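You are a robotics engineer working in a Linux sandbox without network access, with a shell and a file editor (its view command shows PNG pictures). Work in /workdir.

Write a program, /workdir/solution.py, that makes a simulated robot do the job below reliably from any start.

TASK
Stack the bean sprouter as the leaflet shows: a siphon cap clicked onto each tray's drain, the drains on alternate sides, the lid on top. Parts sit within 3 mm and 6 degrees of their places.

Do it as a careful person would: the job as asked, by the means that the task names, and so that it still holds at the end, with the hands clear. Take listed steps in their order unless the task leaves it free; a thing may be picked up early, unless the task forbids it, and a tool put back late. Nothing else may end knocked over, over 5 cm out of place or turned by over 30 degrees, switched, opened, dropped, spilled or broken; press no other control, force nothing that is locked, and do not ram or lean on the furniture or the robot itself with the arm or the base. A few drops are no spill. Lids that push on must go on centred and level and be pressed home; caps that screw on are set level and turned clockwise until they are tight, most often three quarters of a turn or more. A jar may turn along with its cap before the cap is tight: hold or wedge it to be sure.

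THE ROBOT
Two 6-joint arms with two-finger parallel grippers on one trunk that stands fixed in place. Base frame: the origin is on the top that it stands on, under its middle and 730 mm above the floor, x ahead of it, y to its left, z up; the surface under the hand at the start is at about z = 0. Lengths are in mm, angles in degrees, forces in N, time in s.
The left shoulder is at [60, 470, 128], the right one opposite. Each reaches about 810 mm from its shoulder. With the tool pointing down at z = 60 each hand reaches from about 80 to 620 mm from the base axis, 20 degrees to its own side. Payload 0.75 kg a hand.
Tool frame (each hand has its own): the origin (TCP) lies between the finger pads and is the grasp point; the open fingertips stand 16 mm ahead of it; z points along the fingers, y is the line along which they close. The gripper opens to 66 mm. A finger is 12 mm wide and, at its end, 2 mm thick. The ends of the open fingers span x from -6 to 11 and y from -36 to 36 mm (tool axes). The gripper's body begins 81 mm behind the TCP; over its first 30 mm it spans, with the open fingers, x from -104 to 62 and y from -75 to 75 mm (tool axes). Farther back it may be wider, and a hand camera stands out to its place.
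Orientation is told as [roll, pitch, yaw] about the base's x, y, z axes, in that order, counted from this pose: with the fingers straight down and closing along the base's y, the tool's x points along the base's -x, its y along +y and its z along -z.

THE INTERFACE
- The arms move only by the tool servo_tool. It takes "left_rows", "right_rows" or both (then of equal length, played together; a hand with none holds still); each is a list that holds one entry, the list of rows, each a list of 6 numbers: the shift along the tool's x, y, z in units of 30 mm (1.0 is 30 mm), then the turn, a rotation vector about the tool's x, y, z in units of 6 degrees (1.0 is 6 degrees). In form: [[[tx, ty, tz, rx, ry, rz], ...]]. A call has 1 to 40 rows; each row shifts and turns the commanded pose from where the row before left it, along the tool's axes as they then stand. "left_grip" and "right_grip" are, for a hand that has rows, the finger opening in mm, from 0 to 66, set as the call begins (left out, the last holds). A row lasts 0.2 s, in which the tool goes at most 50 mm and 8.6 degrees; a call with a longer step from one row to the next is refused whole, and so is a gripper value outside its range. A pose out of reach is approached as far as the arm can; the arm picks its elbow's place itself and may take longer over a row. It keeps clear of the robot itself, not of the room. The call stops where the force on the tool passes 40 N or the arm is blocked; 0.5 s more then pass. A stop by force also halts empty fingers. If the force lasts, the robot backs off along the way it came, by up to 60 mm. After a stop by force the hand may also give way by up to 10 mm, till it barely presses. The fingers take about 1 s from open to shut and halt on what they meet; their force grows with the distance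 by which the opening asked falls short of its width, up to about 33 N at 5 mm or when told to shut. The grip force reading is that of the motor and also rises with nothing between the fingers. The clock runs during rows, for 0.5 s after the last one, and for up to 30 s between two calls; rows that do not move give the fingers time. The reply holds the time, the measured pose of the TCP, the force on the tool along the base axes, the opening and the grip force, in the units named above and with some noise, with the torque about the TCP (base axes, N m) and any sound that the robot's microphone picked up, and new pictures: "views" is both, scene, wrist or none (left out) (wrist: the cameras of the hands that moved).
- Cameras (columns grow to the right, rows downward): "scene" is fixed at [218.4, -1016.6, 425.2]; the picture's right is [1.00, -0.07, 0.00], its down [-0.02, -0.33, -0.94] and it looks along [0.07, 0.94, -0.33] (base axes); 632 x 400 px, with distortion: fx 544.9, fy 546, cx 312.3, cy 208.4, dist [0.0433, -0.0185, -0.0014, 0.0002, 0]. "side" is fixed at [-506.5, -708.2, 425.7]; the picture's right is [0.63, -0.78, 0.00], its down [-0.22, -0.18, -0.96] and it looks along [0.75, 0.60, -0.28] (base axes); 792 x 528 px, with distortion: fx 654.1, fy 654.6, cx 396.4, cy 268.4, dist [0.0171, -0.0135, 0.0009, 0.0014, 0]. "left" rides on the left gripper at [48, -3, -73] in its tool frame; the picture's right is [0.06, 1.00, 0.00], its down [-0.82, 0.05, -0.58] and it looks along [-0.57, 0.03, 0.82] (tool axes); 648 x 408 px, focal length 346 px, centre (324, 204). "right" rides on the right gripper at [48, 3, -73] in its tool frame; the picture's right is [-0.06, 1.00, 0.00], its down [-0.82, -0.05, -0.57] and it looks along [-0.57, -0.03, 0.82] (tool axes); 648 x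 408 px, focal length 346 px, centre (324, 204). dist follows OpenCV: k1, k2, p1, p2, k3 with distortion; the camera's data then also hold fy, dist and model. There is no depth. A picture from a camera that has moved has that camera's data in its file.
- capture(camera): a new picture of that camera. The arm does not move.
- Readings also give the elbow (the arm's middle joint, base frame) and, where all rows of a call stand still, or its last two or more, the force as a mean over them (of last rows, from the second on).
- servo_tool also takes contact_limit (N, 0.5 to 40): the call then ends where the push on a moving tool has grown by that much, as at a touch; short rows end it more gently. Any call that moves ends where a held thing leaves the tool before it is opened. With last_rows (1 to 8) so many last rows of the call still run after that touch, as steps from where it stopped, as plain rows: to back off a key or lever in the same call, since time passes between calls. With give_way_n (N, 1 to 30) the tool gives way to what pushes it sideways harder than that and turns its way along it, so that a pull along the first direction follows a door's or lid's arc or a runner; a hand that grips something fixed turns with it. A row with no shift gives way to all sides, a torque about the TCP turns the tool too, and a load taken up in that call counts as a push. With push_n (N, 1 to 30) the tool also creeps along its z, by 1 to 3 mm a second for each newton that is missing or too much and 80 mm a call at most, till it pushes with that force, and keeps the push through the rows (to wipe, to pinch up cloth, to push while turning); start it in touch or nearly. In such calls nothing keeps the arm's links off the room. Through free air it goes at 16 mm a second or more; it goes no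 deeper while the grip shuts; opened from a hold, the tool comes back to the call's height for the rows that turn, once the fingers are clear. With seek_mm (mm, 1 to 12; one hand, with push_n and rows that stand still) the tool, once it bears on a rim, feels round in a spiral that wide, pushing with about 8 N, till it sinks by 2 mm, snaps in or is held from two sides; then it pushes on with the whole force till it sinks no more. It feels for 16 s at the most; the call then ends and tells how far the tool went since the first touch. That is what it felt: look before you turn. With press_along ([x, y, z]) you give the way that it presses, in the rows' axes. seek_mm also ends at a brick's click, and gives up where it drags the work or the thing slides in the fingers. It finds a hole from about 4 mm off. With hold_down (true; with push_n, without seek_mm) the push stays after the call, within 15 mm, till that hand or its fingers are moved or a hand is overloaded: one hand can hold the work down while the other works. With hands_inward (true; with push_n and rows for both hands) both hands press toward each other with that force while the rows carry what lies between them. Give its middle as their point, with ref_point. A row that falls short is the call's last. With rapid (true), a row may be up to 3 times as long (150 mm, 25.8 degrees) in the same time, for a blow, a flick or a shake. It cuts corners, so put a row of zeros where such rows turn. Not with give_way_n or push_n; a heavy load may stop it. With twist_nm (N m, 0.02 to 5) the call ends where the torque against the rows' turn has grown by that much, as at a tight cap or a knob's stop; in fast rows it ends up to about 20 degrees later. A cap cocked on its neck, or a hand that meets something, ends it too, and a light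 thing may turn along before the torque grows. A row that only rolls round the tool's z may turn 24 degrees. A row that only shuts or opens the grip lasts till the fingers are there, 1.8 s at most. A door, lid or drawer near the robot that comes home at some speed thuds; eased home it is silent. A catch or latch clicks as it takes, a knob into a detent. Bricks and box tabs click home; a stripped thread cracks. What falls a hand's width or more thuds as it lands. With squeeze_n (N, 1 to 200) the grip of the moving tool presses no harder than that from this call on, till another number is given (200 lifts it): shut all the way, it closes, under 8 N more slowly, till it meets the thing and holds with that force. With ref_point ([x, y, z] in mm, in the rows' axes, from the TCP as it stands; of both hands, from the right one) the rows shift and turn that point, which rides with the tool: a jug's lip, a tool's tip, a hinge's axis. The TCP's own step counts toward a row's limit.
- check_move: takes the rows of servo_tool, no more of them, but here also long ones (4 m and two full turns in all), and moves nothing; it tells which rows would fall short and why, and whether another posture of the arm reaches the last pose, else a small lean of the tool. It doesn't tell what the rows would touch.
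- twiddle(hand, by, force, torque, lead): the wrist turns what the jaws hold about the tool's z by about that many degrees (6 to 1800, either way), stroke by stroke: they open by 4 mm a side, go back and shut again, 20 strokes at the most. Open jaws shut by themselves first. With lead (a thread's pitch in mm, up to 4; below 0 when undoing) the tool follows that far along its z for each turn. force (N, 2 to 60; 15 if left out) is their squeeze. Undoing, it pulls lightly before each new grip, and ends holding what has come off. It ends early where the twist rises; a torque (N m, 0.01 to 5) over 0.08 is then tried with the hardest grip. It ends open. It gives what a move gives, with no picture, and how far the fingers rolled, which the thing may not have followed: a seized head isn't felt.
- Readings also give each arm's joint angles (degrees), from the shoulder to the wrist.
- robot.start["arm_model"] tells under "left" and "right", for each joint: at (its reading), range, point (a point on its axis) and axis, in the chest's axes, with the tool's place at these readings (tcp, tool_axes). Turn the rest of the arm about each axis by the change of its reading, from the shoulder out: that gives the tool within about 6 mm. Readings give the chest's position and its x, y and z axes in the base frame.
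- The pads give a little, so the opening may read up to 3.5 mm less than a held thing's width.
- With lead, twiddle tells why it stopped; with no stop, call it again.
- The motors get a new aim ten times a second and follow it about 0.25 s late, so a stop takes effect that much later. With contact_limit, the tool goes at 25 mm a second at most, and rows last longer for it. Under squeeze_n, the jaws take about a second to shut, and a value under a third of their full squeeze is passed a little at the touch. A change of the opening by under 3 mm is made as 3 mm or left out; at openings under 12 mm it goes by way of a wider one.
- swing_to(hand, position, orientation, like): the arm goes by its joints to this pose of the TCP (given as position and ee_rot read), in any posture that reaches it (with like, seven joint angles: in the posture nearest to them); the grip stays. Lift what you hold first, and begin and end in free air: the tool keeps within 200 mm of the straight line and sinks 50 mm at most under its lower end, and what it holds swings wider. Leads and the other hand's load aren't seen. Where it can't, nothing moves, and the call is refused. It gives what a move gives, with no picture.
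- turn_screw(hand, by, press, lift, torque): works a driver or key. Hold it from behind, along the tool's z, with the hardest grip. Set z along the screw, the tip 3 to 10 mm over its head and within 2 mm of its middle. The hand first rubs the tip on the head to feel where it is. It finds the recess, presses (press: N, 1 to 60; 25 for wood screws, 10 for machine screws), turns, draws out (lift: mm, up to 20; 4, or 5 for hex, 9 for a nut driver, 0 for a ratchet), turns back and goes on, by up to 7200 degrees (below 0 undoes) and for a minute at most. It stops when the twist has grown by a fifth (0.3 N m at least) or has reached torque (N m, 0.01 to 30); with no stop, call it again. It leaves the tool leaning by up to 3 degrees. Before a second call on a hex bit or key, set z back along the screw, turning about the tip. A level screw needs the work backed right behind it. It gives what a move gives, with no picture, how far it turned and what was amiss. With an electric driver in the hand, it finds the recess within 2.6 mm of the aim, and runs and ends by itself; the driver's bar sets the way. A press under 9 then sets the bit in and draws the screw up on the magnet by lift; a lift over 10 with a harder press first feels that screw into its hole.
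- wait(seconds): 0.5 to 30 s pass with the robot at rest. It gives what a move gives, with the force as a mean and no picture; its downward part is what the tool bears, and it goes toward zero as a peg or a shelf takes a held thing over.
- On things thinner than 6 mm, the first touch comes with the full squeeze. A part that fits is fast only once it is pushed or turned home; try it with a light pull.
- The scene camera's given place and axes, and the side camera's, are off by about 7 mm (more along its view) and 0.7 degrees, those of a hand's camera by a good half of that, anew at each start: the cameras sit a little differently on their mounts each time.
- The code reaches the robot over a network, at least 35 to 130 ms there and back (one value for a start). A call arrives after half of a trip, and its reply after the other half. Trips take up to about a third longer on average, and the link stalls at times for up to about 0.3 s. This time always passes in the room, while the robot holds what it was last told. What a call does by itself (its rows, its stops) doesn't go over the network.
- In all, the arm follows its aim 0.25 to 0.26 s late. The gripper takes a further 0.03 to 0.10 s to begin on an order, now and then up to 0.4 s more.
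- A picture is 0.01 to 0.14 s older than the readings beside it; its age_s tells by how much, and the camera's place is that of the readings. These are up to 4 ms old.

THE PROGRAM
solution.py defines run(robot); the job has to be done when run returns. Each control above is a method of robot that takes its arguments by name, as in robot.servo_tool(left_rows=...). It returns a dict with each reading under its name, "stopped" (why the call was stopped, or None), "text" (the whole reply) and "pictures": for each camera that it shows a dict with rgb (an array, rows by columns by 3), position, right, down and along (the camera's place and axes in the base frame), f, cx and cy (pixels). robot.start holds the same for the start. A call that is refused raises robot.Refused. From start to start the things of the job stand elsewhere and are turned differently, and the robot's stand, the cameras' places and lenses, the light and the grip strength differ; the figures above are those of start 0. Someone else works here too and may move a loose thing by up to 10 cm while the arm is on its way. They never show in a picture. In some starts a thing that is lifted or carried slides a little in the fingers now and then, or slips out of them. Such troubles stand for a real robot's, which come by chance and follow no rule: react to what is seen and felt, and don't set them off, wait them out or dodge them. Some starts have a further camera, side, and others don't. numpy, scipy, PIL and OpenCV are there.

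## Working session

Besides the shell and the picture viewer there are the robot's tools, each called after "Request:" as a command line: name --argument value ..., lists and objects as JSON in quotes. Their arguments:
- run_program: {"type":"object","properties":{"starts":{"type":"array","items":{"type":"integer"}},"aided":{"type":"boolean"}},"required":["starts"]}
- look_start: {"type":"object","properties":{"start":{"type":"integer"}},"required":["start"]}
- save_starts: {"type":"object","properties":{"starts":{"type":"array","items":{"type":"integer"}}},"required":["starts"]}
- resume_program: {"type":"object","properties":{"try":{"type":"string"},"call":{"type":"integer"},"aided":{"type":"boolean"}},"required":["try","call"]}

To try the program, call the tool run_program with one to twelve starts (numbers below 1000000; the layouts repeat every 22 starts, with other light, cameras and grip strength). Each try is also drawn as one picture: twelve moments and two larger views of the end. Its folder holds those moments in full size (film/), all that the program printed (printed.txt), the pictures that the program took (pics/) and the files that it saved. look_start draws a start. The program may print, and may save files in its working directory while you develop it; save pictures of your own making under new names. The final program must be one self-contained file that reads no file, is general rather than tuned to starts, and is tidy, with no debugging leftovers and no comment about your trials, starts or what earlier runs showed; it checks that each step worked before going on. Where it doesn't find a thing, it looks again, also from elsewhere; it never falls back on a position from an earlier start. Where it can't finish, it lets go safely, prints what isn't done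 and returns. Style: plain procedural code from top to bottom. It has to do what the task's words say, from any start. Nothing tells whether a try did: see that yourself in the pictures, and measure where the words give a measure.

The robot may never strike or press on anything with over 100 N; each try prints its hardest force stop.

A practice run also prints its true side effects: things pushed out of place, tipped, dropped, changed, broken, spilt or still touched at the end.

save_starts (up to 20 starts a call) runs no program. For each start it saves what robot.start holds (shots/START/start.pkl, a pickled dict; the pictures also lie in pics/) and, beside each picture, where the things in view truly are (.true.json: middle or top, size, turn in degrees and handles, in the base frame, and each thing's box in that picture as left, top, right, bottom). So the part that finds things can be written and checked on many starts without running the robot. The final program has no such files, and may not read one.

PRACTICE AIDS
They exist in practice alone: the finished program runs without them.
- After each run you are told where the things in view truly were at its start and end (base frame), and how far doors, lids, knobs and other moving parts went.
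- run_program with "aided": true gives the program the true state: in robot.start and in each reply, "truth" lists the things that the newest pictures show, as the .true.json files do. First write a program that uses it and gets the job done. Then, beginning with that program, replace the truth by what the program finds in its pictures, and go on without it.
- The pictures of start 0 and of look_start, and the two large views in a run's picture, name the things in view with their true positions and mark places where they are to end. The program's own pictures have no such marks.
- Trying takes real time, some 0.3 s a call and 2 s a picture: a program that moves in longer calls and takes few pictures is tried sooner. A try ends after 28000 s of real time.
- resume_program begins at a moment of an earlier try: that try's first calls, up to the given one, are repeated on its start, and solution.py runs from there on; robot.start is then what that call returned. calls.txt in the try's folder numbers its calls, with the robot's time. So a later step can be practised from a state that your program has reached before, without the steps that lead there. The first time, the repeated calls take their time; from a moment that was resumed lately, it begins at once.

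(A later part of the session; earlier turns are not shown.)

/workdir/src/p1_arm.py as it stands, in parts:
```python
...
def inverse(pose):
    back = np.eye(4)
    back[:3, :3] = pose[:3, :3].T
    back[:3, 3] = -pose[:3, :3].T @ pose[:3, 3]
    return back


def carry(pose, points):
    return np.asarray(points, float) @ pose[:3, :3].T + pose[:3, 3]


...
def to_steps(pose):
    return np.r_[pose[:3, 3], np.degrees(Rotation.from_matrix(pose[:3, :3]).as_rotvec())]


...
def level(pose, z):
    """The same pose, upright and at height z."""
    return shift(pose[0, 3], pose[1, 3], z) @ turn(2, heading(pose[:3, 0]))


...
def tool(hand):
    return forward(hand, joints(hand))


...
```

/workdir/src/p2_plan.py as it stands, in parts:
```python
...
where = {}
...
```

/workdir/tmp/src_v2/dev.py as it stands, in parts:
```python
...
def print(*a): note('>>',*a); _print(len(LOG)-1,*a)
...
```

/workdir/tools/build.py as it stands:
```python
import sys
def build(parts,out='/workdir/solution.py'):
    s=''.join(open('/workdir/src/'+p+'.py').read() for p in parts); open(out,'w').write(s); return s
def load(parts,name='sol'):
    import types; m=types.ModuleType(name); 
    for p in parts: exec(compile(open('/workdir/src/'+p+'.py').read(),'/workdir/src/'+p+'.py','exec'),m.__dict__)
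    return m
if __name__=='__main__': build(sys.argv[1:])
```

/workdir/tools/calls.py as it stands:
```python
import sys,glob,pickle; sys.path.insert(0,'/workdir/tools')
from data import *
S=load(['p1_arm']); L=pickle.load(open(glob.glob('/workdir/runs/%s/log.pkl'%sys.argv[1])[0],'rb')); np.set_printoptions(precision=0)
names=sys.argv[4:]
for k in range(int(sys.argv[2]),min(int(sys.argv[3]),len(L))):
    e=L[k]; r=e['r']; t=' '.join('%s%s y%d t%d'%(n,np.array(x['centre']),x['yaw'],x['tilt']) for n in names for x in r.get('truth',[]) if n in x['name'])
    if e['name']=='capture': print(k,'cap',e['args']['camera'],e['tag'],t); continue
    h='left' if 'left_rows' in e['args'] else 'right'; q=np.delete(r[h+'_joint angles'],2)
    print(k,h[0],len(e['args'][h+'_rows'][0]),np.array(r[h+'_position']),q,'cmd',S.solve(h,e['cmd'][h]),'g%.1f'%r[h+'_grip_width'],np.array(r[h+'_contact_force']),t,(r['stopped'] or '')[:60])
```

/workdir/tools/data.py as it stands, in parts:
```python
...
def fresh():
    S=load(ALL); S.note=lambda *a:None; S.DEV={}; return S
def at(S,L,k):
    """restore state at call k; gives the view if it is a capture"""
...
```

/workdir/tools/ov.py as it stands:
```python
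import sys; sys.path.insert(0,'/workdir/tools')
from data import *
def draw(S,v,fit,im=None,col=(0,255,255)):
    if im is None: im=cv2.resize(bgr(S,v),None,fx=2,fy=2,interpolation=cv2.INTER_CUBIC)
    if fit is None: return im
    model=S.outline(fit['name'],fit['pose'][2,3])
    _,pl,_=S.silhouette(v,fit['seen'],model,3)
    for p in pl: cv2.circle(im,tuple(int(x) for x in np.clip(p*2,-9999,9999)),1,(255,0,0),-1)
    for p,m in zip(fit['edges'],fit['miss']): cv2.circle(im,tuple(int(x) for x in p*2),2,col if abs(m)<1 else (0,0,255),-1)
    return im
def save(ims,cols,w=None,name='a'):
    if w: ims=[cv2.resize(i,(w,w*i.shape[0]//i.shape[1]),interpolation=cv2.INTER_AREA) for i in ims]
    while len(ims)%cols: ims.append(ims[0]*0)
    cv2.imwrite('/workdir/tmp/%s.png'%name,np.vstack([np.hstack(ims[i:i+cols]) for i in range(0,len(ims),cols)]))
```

```bash
cd /workdir; grep -h "pressed\|!!\|on drain" runs/022_start*/notes.txt | cut -c1-130; python3 tools/calls.py 022_start2 154 168 | cut -c1-200
```

```text
155 on drain 1.0 T[ 0.7 -0.2 -14.5] t0
160 !! snap
160 pressed 2 [-1.4 -2. -4.8] {'' 'snap'} [2.8 7.6 15.5] None T[ 0.7 -0.2 -15.5] t0
267 on drain 1.0 T[ 0.3 0.2 -14.5] t0
277 !! stopped in row 3 right hand: the force on the tool passed its limit at 40 N the reading snap
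277 pressed 7 [ 0.6 -2.3 -2.7] {'' 'snap'} [0.9 2.7 2.4] stopped in row 3 right hand: the force on the tool passed its limit at 40
364 on drain 1.0 T[ -0.3 -0.2 -14.5] t0
373 !! snap
373 pressed 4 [ 2. 1.7 -4.9] {'' 'snap'} [-1.4 -7.4 14.8] None T[ 0.7 -0.2 -15.5] t2
166 on drain 1.0 T[ -0.5 -0.6 -14.5] t0
172 !! snap
172 pressed 3 [-0.5 -2.3 -4.6] {'' 'snap'} [-1.8 -5.9 15.6] None T[ -0.5 -0.6 -15.5] t0
264 on drain 1.0 T[ -0.5 0.6 -14.5] t0
270 !! snap
270 pressed 3 [ 0.7 -1.4 -4.6] {'' 'snap'} [1.0 2.8 19.6] None T[ -0.5 0.6 -15.5] t1
369 on drain 1.0 T[ 0.5 0.4 -14.5] t0
375 !! snap
375 pressed 3 [-0.3 0.4 -4.9] {'' 'snap'} [3.4 12.2 24.5] None T[ 0.5 -0.6 -15.5] t1
153 on drain 1.0 T[ 0.4 0.1 -14.5] t0
163 !! stopped in row 3 right hand: the force on the tool passed its limit at 43 N the reading
163 pressed 7 [ 0.9 -1.8 -2.4] {''} [0.7 -0.1 2.2] stopped in row 3 right hand: the force on the tool passed its limit at 43 N the
170 on drain 1.0 T[ 0.4 0.1 -14.5] t0
179 !! stopped in row 3 right hand: the force on the tool passed its limit at 40 N the reading
179 pressed 6 [ 2.6 -2.2 -3.2] {''} [0.5 -0.7 2.9] stopped in row 3 right hand: the force on the tool passed its limit at 40 N the
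185 on drain 1.0 T[ 0.4 0.1 -14.5] t0
196 !! stopped in row 3 right hand: the force on the tool passed its limit at 40 N the reading
196 pressed 7 [ 2.4 0.4 -3.5] {''} [0.2 -2.3 2.5] stopped in row 3 right hand: the force on the tool passed its limit at 40 N the 
202 on drain 1.0 T[ 0.4 0.1 -14.5] t0
212 !! stopped in row 3 right hand: the force on the tool passed its limit at 40 N the reading
212 pressed 6 [ 2.3 -2.4 -3.7] {''} [0.9 -1.2 3.0] stopped in row 3 right hand: the force on the tool passed its limit at 40 N the
218 on drain 1.0 T[ 0.4 0.1 -14.5] t0
231 !! stopped in row 3 right hand: the force on the tool passed its limit at 45 N the reading
231 pressed 7 [ 3.3 -0.9 -3.1] {''} [0.8 -0.9 1.9] stopped in row 3 right hand: the force on the tool passed its limit at 45 N the
237 on drain 1.0 T[ 0.4 0.1 -14.5] t0
247 !! stopped in row 3 right hand: the force on the tool passed its limit at 41 N the reading
247 pressed 7 [ 1.2 -1.3 -3.3] {''} [0.7 -0.6 3.4] stopped in row 3 right hand: the force on the tool passed its limit at 41 N the
253 on drain 1.0 T[ 0.4 0.1 -14.5] t0
267 !! stopped in row 3 right hand: the force on the tool passed its limit at 40 N the reading
267 pressed 7 [-0. -1.4 -3.4] {''} [-0.2 -2.0 2.6] stopped in row 3 right hand: the force on the tool passed its limit at 40 N the
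273 on drain 1.0 T[ 0.4 0.1 -14.5] t0
283 !! stopped in row 3 right hand: the force on the tool passed its limit at 40 N the reading
283 pressed 7 [ 1. -3. -2.3] {''} [0.4 -0.1 2.5] stopped in row 3 right hand: the force on the tool passed its limit at 40 N the r
119 !! stopped in row 2 right hand: the force on the tool passed its limit at 40 N the reading
180 on drain 1.0 T[ 0.9 -0.2 -14.5] t0
190 !! stopped in row 3 right hand: the force on the tool passed its limit at 40 N the reading snap
190 pressed 7 [ 0.3 -0.4 -2.3] {'' 'snap'} [-1.8 -6.1 -1.1] stopped in row 3 right hand: the force on the tool passed its limit at
327 on drain 1.0 T[ -0.9 0.2 -14.5] t0
333 !! snap
333 pressed 3 [-0.8 -1. -5. ] {'' 'snap'} [2.1 0.7 18.3] None T[ 0.1 0.2 -15.5] t0
495 on drain 1.0 T[ 0.5 -0.3 -14.5] t0
505 !! stopped in row 2 right hand: the force on the tool passed its limit at 40 N the reading
505 pressed 6 [ 0.2 0.8 -2.1] {''} [-0.1 -2.9 1.4] stopped in row 2 right hand: the force on the tool passed its limit at 40 N the
511 on drain 1.0 T[ -0.5 -0.3 -14.5] t0
521 !! stopped in row 3 right hand: the force on the tool passed its limit at 43 N the reading
521 pressed 7 [ 2.6 -0.3 -2.3] {''} [-1.5 -4.7 0.0] stopped in row 3 right hand: the force on the tool passed its limit at 43 N th
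527 on drain 1.0 T[ 0.5 0.7 -14.5] t0
535 !! stopped in row 3 right hand: the force on the tool passed its limit at 40 N the reading
535 pressed 5 [ 2.2 1.2 -2.7] {''} [-2.0 -3.4 0.4] stopped in row 3 right hand: the force on the tool passed its limit at 40 N the
541 on drain 1.0 T[ -1.3 -0.2 -14.5] t0
550 !! stopped in row 3 right hand: the force on the tool passed its limit at 43 N the reading snap
550 pressed 6 [ 2.2 -1.3 -3.3] {'' 'snap'} [-3.4 -5.8 -1.9] stopped in row 3 right hand: the force on the tool passed its limit at
695 !! stopped in row 2 right hand: the force on the tool passed its limit at 40 N the reading
699 !! stopped in row 2 right hand: the force on the tool passed its limit at 40 N the reading
703 !! stopped in row 2 right hand: the force on the tool passed its limit at 40 N the reading
198 on drain 1.0 T[ -0. -0.6 -14.5] t0
205 !! snap
205 pressed 3 [ 1.4 -1.2 -5. ] {'' 'snap'} [-0.1 -3.3 11.7] None T[ -0. -0.6 -15.5] t1
324 on drain 1.0 T[ -1. 0.6 -14.5] t0
330 !! snap
330 pressed 3 [-0.1 -2.2 -5.3] {'' 'snap'} [-0.5 -6.7 12.6] None T[ 0. -0.4 -15.5] t3
411 on drain 1.0 T[ -0. -0.6 -14.5] t0
418 !! snap
418 pressed 4 [-1.4 -1.2 -5.5] {'' 'snap'} [2.5 5.1 23.4] None T[ -0. -0.6 -15.5] t2
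149 on drain 0.93684894 T[ -0.4 -0. -14.5] t0
158 !! snap
158 pressed 4 [ 0.2 0.8 -4.8] {'' 'snap'} [1.3 1.4 16.8] None T[ 0.6 -0. -15.5] t1
259 on drain 1.0 T[ 0.4 0. -14.5] t0
270 !! stopped in row 2 right hand: the force on the tool passed its limit at 40 N the reading
270 pressed 7 [-0.5 -1.4 -2. ] {''} [-1.8 -5.7 0.2] stopped in row 2 right hand: the force on the tool passed its limit at 40 N th
276 on drain 1.0 T[ 0.4 1. -14.5] t0
287 !! stopped in row 3 right hand: the force on the tool passed its limit at 40 N the reading snap
287 pressed 7 [ 0.1 -2.4 -2.9] {'' 'snap'} [-4.9 -8.7 -3.2] stopped in row 3 right hand: the force on the tool passed its limit at
386 on drain 1.0 T[ -0.4 -1. -14.5] t0
393 !! snap
393 pressed 4 [-1.4 0.6 -5. ] {'' 'snap'} [1.3 1.7 21.5] None T[ -0.4 -0. -15.5] t3
154 r 7 [216. -75. 100.] [  66.   24.   82.    6.   85. -147.] cmd [  65.   24.   83.    7.   85. -148.] g0.0 [1. 4. 5.]  
155 r 2 [215. -77.  96.] [  66.   24.   83.    6.   85. -147.] cmd [  66.   24.   84.    7.   85. -148.] g0.0 [1. 2. 6.]  
156 r 5 [214. -78.  87.] [  66.   25.   84.    6.   84. -147.] cmd [  66.   25.   84.    7.   85. -148.] g0.0 [3. 3. 8.]  
157 r 3 [215. -78.  87.] [  66.   25.   84.    5.   84. -147.] cmd [  66.   26.   84.    6.   84. -148.] g0.0 [ 2.  4. 13.]  
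158 r 3 [215. -78.  86.] [  66.   25.   84.    5.   84. -147.] cmd [  66.   26.   84.    6.   84. -148.] g0.0 [ -4. -10.  11.]  
159 r 3 [215. -78.  86.] [  66.   25.   84.    5.   84. -147.] cmd [  66.   27.   84.    6.   84. -148.] g0.0 [-2. -3. 19.]  
160 r 3 [215. -78.  86.] [  66.   25.   84.    5.   84. -147.] cmd [  66.   27.   84.    6.   84. -148.] g0.0 [-3. -4. 23.]  
161 r 3 [215. -78.  86.] [  66.   25.   84.    5.   84. -148.] cmd [  66.   28.   85.    5.   83. -148.] g0.0 [ 1.  1. 33.]  
162 r 3 [215. -78.  86.] [  66.   25.   84.    5.   84. -147.] cmd [  66.   28.   85.    5.   83. -148.] g0.0 [-3. -4. 34.]  
163 r 3 [216. -78.  86.] [  66.   25.   84.    5.   84. -147.] cmd [  66.   28.   85.    5.   83. -148.] g0.8 [ 1. -0.  2.]  stopped in row 3 (right hand): the force on the tool passed 
164 r 10 [213. -76. 131.] [  66.   22.   79.    6.   91. -146.] cmd [  66.   21.   78.    6.   91. -146.] g0.0 [ 0.  1. -9.]  
165 cap right press green 
166 r 40 [ 282. -468.  245.] [  2. -26. 112.  -2.  94.  -9.] cmd [  1. -29. 113.  -3.  94.  -1.] g0.0 [12.  2.  5.]  
167 r 5 [ 272. -479.  244.] [ -0. -28. 114.  -2.  94.  -2.] cmd [  1. -29. 113.  -3.  94.  -1.] g0.0 [10.  1.  7.]  
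```

```bash
cd /workdir; cat > tools/ev_press.py <<'E'
import sys; sys.path.insert(0,'tools')
from ov import *
S=fresh(); np.set_printoptions(precision=1)
for f in sorted(sum([glob.glob('runs/%s_start*/log.pkl'%r) for r in sys.argv[1:]],[])):
    L=pickle.load(open(f,'rb')); ks=[k for k,e in enumerate(L) if e['name']=='capture' and e['tag'].startswith('press')]
    for a,b in zip(ks,ks[1:]):
        if any(not L[k]['tag'].startswith('press') for k in range(a,b)) or b-a<5: continue
        tray=L[a]['tag'].split()[1]; k=b-3
        at(S,L,k); T=S.tool('right'); d=S.carry(S.where[tray],S.DRAIN)
        tips=S.carry(T,[[-1.4,0,16],[8.3,0,16]])-d
        R=S.level(T@S.DOWN,0)[:3,:3]
        F=[L[j]['r']['right_contact_force'] for j in range(a+1,b-1)]
        snap=any('snap' in str(L[j]['r'].get('heard')) for j in range(a,b))
        tr=[t for t in L[k]['r'].get('truth',[]) if 'siphon' in t['name'] and np.linalg.norm(np.array(t['centre'])-d)<25]
        print(f[5:-8],tray[0],a,'tilt',S.to_steps(S.inverse(S.level(T@S.DOWN,0))@T@S.DOWN)[3:5],'tips',(tips@R).ravel(),'Fz',np.array(F)[-4:,2].round(),'SNAP' if snap else '-',[t['tilt'] for t in tr])
E
python3 tools/ev_press.py 021 022
```

```text
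021_start0 g 179 tilt [-0.5 -0.7] tips [ 6.5  0.8 10.1 -3.2  0.8 10. ] Fz [-3. 14.  8. 23.] SNAP [1]
021_start0 y 320 tilt [0.5 0.8] tips [ 5.8  0.1  8.8 -3.9  0.1  9. ] Fz [ 0.  6. 10. 20.] SNAP [1]
021_start1 g 151 tilt [-0.8  0. ] tips [ 4.7  0.6 10.6 -5.   0.6 10.6] Fz [ 4.  6. 13. 21.] SNAP [0]
021_start1 y 252 tilt [-1.  -0.1] tips [ 3.8  1.4 10.5 -5.9  1.4 10.4] Fz [-3.  6. 10. 14.] SNAP [1]
021_start6 g 178 tilt [ 1.1 -0.2] tips [ 3.5  3.2  8.6 -6.2  3.2  8.6] Fz [-1.  6.  7. 19.] SNAP [0]
022_start0 g 155 tilt [0.8 0.9] tips [ 2.6  2.   8.9 -7.1  2.   9. ] Fz [ 5.  4.  9. 16.] SNAP [0]
022_start0 y 267 tilt [-0.3 13.5] tips [ 7.1  0.4  8.9 -2.3  0.4 11.2] Fz [16. 27. 31.  2.] SNAP [6]
022_start0 o 364 tilt [0.5 1. ] tips [ 6.1 -1.2  9.3 -3.6 -1.2  9.4] Fz [ 5.  9.  7. 15.] SNAP [2]
022_start1 g 166 tilt [1.2 0.1] tips [ 4.3  2.  10.5 -5.4  2.  10.5] Fz [-1.  6. 12. 16.] SNAP [1]
022_start1 y 264 tilt [ 1.7 -0.3] tips [ 3.8  1.9 10.4 -5.9  1.9 10.3] Fz [ 6.  2.  8. 20.] SNAP [2]
022_start1 o 369 tilt [ 1.3 -0.1] tips [ 4.8 -0.4 10.2 -4.9 -0.4 10.2] Fz [-2.  7. 12. 24.] SNAP [2]
022_start2 g 153 tilt [  0.8 -15.6] tips [ 5.1  2.1 11.1 -4.2  2.1  8.5] Fz [23. 33. 34.  2.] - [6]
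022_start2 g 170 tilt [-1.4 14.9] tips [ 6.3 -3.   8.3 -3.  -3.  10.8] Fz [22. 28. 32.  3.] - [7]
022_start2 g 185 tilt [-1.2 14.4] tips [ 6.6 -0.3  8.2 -2.8 -0.3 10.6] Fz [21. 32. 36.  2.] - [7]
022_start2 g 202 tilt [-1.4 14.9] tips [ 6.4 -2.6  8.2 -2.9 -2.6 10.7] Fz [21. 22. 27.  3.] - [7]
022_start2 g 218 tilt [-1.3 14.4] tips [ 6.7 -1.5  8.3 -2.7 -1.5 10.7] Fz [31. 33. 37.  2.] - [6]
022_start2 g 237 tilt [-1.6 14.7] tips [ 4.7 -2.4  8.4 -4.7 -2.4 10.8] Fz [24. 29. 31.  3.] - [6]
022_start2 g 253 tilt [-1.4 14.6] tips [ 3.8 -1.8  8.4 -5.6 -1.8 10.9] Fz [30. 31. 35.  3.] - [6]
022_start2 g 273 tilt [-1.3 15. ] tips [ 5.  -3.7  8.2 -4.4 -3.7 10.7] Fz [23. 32. 37.  2.] - [7]
022_start5 g 180 tilt [ -1.2 -15.1] tips [ 4.6 -0.5 11.  -4.8 -0.5  8.5] Fz [23. 32. 37. -1.] SNAP [6]
022_start5 y 327 tilt [0.  1.3] tips [ 3.1  0.9 10.1 -6.6  0.9 10.4] Fz [ 2.  5. 19. 18.] SNAP [1]
022_start5 o 495 tilt [ -1.  -15.5] tips [ 3.5  0.2 11.2 -5.8  0.2  8.6] Fz [23. 26. 36.  1.] - [6]
022_start5 o 511 tilt [-1.  14.6] tips [ 6.  -0.6  8.4 -3.4 -0.6 10.8] Fz [31. 27. 36.  0.] - [6]
022_start5 o 527 tilt [-1.1 14.6] tips [ 6.4  0.4  8.4 -3.   0.4 10.8] Fz [18. 27. 27.  0.] - [6]
022_start5 o 541 tilt [-1.4 14.6] tips [ 6.5 -1.2  8.3 -2.8 -1.2 10.8] Fz [31. 22. 34. -2.] SNAP [7]
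022_start6 g 198 tilt [ 1.1 -0.4] tips [ 3.1  1.1  9.  -6.6  1.1  8.9] Fz [ 4.  3. 11. 12.] SNAP [1]
022_start6 y 324 tilt [1.3 0. ] tips [ 4.4  2.2  8.7 -5.3  2.2  8.7] Fz [ 4.  1. 15. 13.] SNAP [2]
022_start6 o 411 tilt [-1.3  0.3] tips [ 3.5 -1.8  8.8 -6.2 -1.8  8.9] Fz [16.  9. 20. 23.] SNAP [3]
022_start7 g 149 tilt [0.4 0.6] tips [ 5.4  0.3  9.4 -4.3  0.3  9.5] Fz [ 2. 11. 11. 17.] SNAP [1]
022_start7 y 259 tilt [-0.2 13.5] tips [ 5.8 -1.   8.5 -3.6 -1.  10.7] Fz [22. 31. 34.  0.] - [6]
022_start7 y 276 tilt [  0.4 -13.4] tips [ 1.6  0.8 10.8 -7.8  0.8  8.5] Fz [18. 20. 27. -3.] SNAP [6]
022_start7 o 386 tilt [-0.5 -1.2] tips [ 4.2 -1.3  9.2 -5.5 -1.3  9. ] Fz [ 5. 10. 13. 22.] SNAP [4]
```

```bash
cd /workdir; for s in 0 1 6 7; do echo; awk '/put the lid/{f=1} f' runs/022_start$s/notes.txt | cut -c1-140; done; echo; awk '/put the lid/{f=1} f' runs/022_start5/notes.txt | cut -c1-140 | head -12;  python3 tools/calls.py 022_start5 688 700 lid| cut -c1-200
```

```text
375 == put the lid on
379 look lid [-0.4 -1. 0.6 0.7 -0.4 0. ] 0.98 0.94 -0.4
379 plan right 22 [ 0. 0. 20.] 10
382 above [-0.4 1.8 0.4 -1. 0.2 -0.2] 0.99 0.32
388 grip lid 15.1 [0.3 1.2 1.8]
390 >> Trying again: orange is not where it was.
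408 found orange [239.3 16.5 118.9] -95.23068801599568 0.6883679242026972 0.7357295136886829
410 look lid [-3.7 -7.6 0.2 0. 0.1 0.4] 0.98 0.95 -0.3
410 plan right 22 [ 0. 0. 20.] 10
413 above [-0.5 1.4 0.4 -1.1 0.1 -0.1] 0.99 0.31
421 grip lid 15.1 [-0.3 0.3 0. ]
423 ref [ 1.5 0.5 -1.3 0.2 0.4 -0.2] 0.5 0.47
425 watch [-2.5 -7.6 43.2 -1.3 -1.2 -2.9] 0.61 gap 46.0
429 watch [-2.8 2.7 9.1 -1.3 0.4 1.1] 0.65 gap 10.8
434 watch [-0.6 0.2 10.9 -0.2 -0.6 0.1] 0.69 gap 11.9
438 watch [ 0.4 -0.1 1.2 0.4 0.4 0.1] 0.48 gap 2.1
441 after [ 2. -0.4 1. -0.8 0.9 0.3] 0.58 gap 2.8
441 == clear the hands
444 >> The sprouter is stacked.

377 == put the lid on
381 look lid [-0.2 0.9 -0.5 -0.2 -0.1 0. ] 0.98 0.82 -0.1
381 plan right 24 [ 0. 0. 20.] 0
384 above [ 1.4 0.7 0.2 -0.2 0.4 0. ] 0.98 0.37
390 grip lid 15.2 [0. 0.7 1.2]
392 ref [ 1. 1.1 -1.3 0.7 0.4 0.1] 0.51 0.51
395 watch [-2.5 3.3 33.4 -0.9 2. -0.6] 0.65 gap 36.7
399 watch [-0.7 0.9 12.9 -0.8 0. 0.2] 0.7 gap 13.6
403 watch [-0.5 -1.8 14.1 -1.4 -0.2 -0.1] 0.71 gap 15.6
407 watch [ 0.6 -1.4 1.5 -0.5 0.1 0.2] 0.41 gap 2.2
410 after [ 0.3 -6.1 1.2 -0.9 0.1 0.3] 0.43 gap 2.2
410 == clear the hands
413 >> The sprouter is stacked.

420 == put the lid on
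424 look lid [-1.3 -0.3 0.4 0.4 0.1 0.1] 0.98 0.83 -0.1
424 plan right 24 [ 0. 0. 20.] 0
427 above [ 0. -0.4 -0.9 0. -0.1 -0.1] 0.98 0.39
433 grip lid 15.2 [ 1. -0.8 0.8]
435 ref [1. 1.5 0.9 0.1 0.5 0.3] 0.91 0.82
437 watch [ 5.4 3. 26.7 0.7 0.5 -0.6] 0.55 gap 27.9
441 watch [ 0.3 2.5 11.7 -0.2 -0. 0.1] 0.59 gap 12.0
444 watch [ 0.1 0.4 10.7 -0.8 0. -0. ] 0.67 gap 11.6
447 watch [-0.8 -0.5 -1.8 0.8 -0.3 -0.1] 0.7 gap -0.6
450 after [-0.8 -1. -1.4 0.2 0.8 0.3] 0.77 gap -0.2
450 == clear the hands
453 >> The sprouter is stacked.

395 == put the lid on
399 look lid [ 0.1 1.6 0.7 -0.1 -0.5 -0.1] 0.84 0.84 -0.5
399 plan right 22 [ 0. 0. 20.] 10
402 above [-2.1 -0.1 0.4 -0.2 0.4 -0. ] 0.98 0.33
408 grip lid 15.2 [0.6 0.1 0.7]
410 ref [-2. 0.5 1.6 -0.4 -0.1 0.4] 0.67 0.66
412 watch [-6.5 -1.7 37.3 -1.6 -0.2 -0.6] 0.67 gap 39.2
416 watch [-1.2 0.5 9.4 -1.8 0.6 1. ] 0.49 gap 11.8
424 watch [ 0. 0.1 12.2 1.2 -0.9 -1.5] 0.52 gap 14.4
428 >> Trying again: the lid is not seen in the hand.
442 look lid [ 1.3 -6.1 -0.1 -0.2 0.1 -0.3] 0.9 0.8 -0.3
442 plan right 22 [ 0. 0. 20.] 10
445 above [-2.1 -0.3 0.6 -0. 0.3 -0.1] 0.99 0.36
453 grip lid 15.2 [-0.5 0.6 0. ]
455 ref [-4.8 0.9 1.7 0. 1.5 -0.7] 0.78 0.71
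457 watch [-8.3 -4.8 37.4 -1.6 0. -1.1] 0.66 gap 39.0
461 watch [-0.5 1.1 10.6 -1.4 0.4 0.9] 0.64 gap 12.4
464 watch [ 0.1 -1. 10.5 0.9 -0.6 -0.9] 0.56 gap 12.0
468 watch [ 1.7 -2.6 -0.1 0.6 -0.7 -1. ] 0.53 gap 1.3
471 after [ 2.9 -6. 0.3 -0.3 -1.3 -1.5] 0.61 gap 2.4
471 == clear the hands
474 >> The sprouter is stacked.

552 == put the lid on
556 look lid [ 0.1 0.8 0.4 -0.5 -0.3 0.1] 0.97 0.82 -0.4
556 plan right 24 [ 0. 0. 20.] 0
559 above [ 0.1 1.2 -0.4 -0. 0.4 0.1] 0.98 0.39
566 grip lid 15.0 [ 0.8 -0.6 0.9]
568 ref [-0.5 0.7 -0.1 0.2 0.2 0. ] 0.78 0.76
568 >> Trying again: the right hand has no free way.
581 look lid [-0.2 -2.4 -0.1 -0.2 0. -0.1] 0.99 0.73 -0.3
581 plan right 24 [ 0. 0. 20.] 0
584 above [ 0.1 1.6 -0.2 0.2 0.4 0.1] 0.98 0.4
590 grip lid 15.0 [1.1 0.3 0.9]
592 ref [-0.2 -0. 0. 0.1 0.3 0.1] 0.78 0.75
688 r 7 [ 266. -440.   53.] [  9. -18. 144.  -1.  53.   2.] cmd [  9. -18. 143.  -2.  53.   3.] g15.0 [  1.   1. -11.] lid[ 262. -440.   39.] y-173 t1 
689 cap left ref lid lid[ 262. -440.   39.] y-173 t1
690 l 21 [265. 477. 251.] [ -2. -28. 112.  -0.  97.   2.] cmd [  1. -28. 113.   1.  97.  -3.] g65.9 [11. -1.  6.] lid[ 263. -440.   40.] y-173 t0 
691 r 5 [ 268. -440.   55.] [  9. -18. 144.  -1.  53.   2.] cmd [  9. -18. 143.  -2.  53.   3.] g15.0 [ 3.  2. -8.] lid[ 264. -440.   41.] y-173 t0 
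692 r 15 [ 268. -438.   60.] [ 10. -18. 143.  -1.  54.   2.] cmd [ 10. -18. 143.  -2.  54.   3.] g15.0 [ 1. -0.  8.] lid[ 265. -438.   42.] y-173 t0 
693 r 7 [ 269. -437.   33.] [ 10. -14. 146.  -1.  47.   2.] cmd [  9. -13. 146.  -2.  47.   2.] g15.0 [ 2.  0. 10.] lid[ 266. -437.   15.] y-173 t0 
694 r 2 [ 271. -437.   33.] [ 10. -14. 146.  -1.  46.   2.] cmd [  9. -13. 147.  -3.  46.   3.] g15.0 [-2.  3. 34.] lid[ 267. -437.   15.] y-173 t0 
695 r 2 [ 271. -437.   32.] [ 10. -14. 146.  -1.  46.   2.] cmd [  9. -12. 147.  -3.  45.   3.] g15.0 [-1.  0.  5.] lid[ 267. -437.   15.] y-173 t0 stopped in row 2 (right hand): the force on the tool
696 r 5 [ 271. -437.   32.] [ 10. -14. 146.  -1.  46.   2.] cmd [ 10. -14. 146.  -1.  46.   2.] g15.0 [-1.  1.  1.] lid[ 267. -437.   15.] y-173 t0 
697 r 17 [ 270. -439.   55.] [  9. -17. 143.  -1.  53.   2.] cmd [  9. -17. 144.  -1.  53.   2.] g15.0 [0. 0. 7.] lid[ 265. -439.   35.] y-174 t1 
698 r 7 [ 268. -437.   36.] [ 10. -15. 146.  -1.  47.   2.] cmd [ 10. -14. 147.  -1.  47.   2.] g15.0 [ 3. -1. 15.] lid[ 264. -437.   15.] y-173 t0 
699 r 2 [ 270. -436.   35.] [ 10. -15. 146.  -1.  46.   2.] cmd [ 10. -12. 147.  -1.  46.   2.] g15.0 [-2. -0.  6.] lid[ 267. -437.   15.] y-173 t0 stopped in row 2 (right hand): the force on the tool
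```

```bash
cd /workdir; wc -l src/*; cat tools/mk.sh
```

```text
   39 src/dev.py
  278 src/p1_arm.py
  177 src/p2_plan.py
  258 src/p3_vision.py
  149 src/p4_survey.py
  100 src/p4b_caps.py
  223 src/p5_move.py
  586 src/p6_steps.py
   30 src/x_cap.py
   65 src/x_nest.py
   15 src/x_press.py
   19 src/x_probe.py
   30 src/x_slip.py
   36 src/x_survey.py
   25 src/x_sysid.py
 2030 total
cd /workdir; python3 tools/build.py p1_arm p2_plan p3_vision p4_survey p4b_caps p5_move p6_steps "$@" dev; python3 -c "import solution"
```

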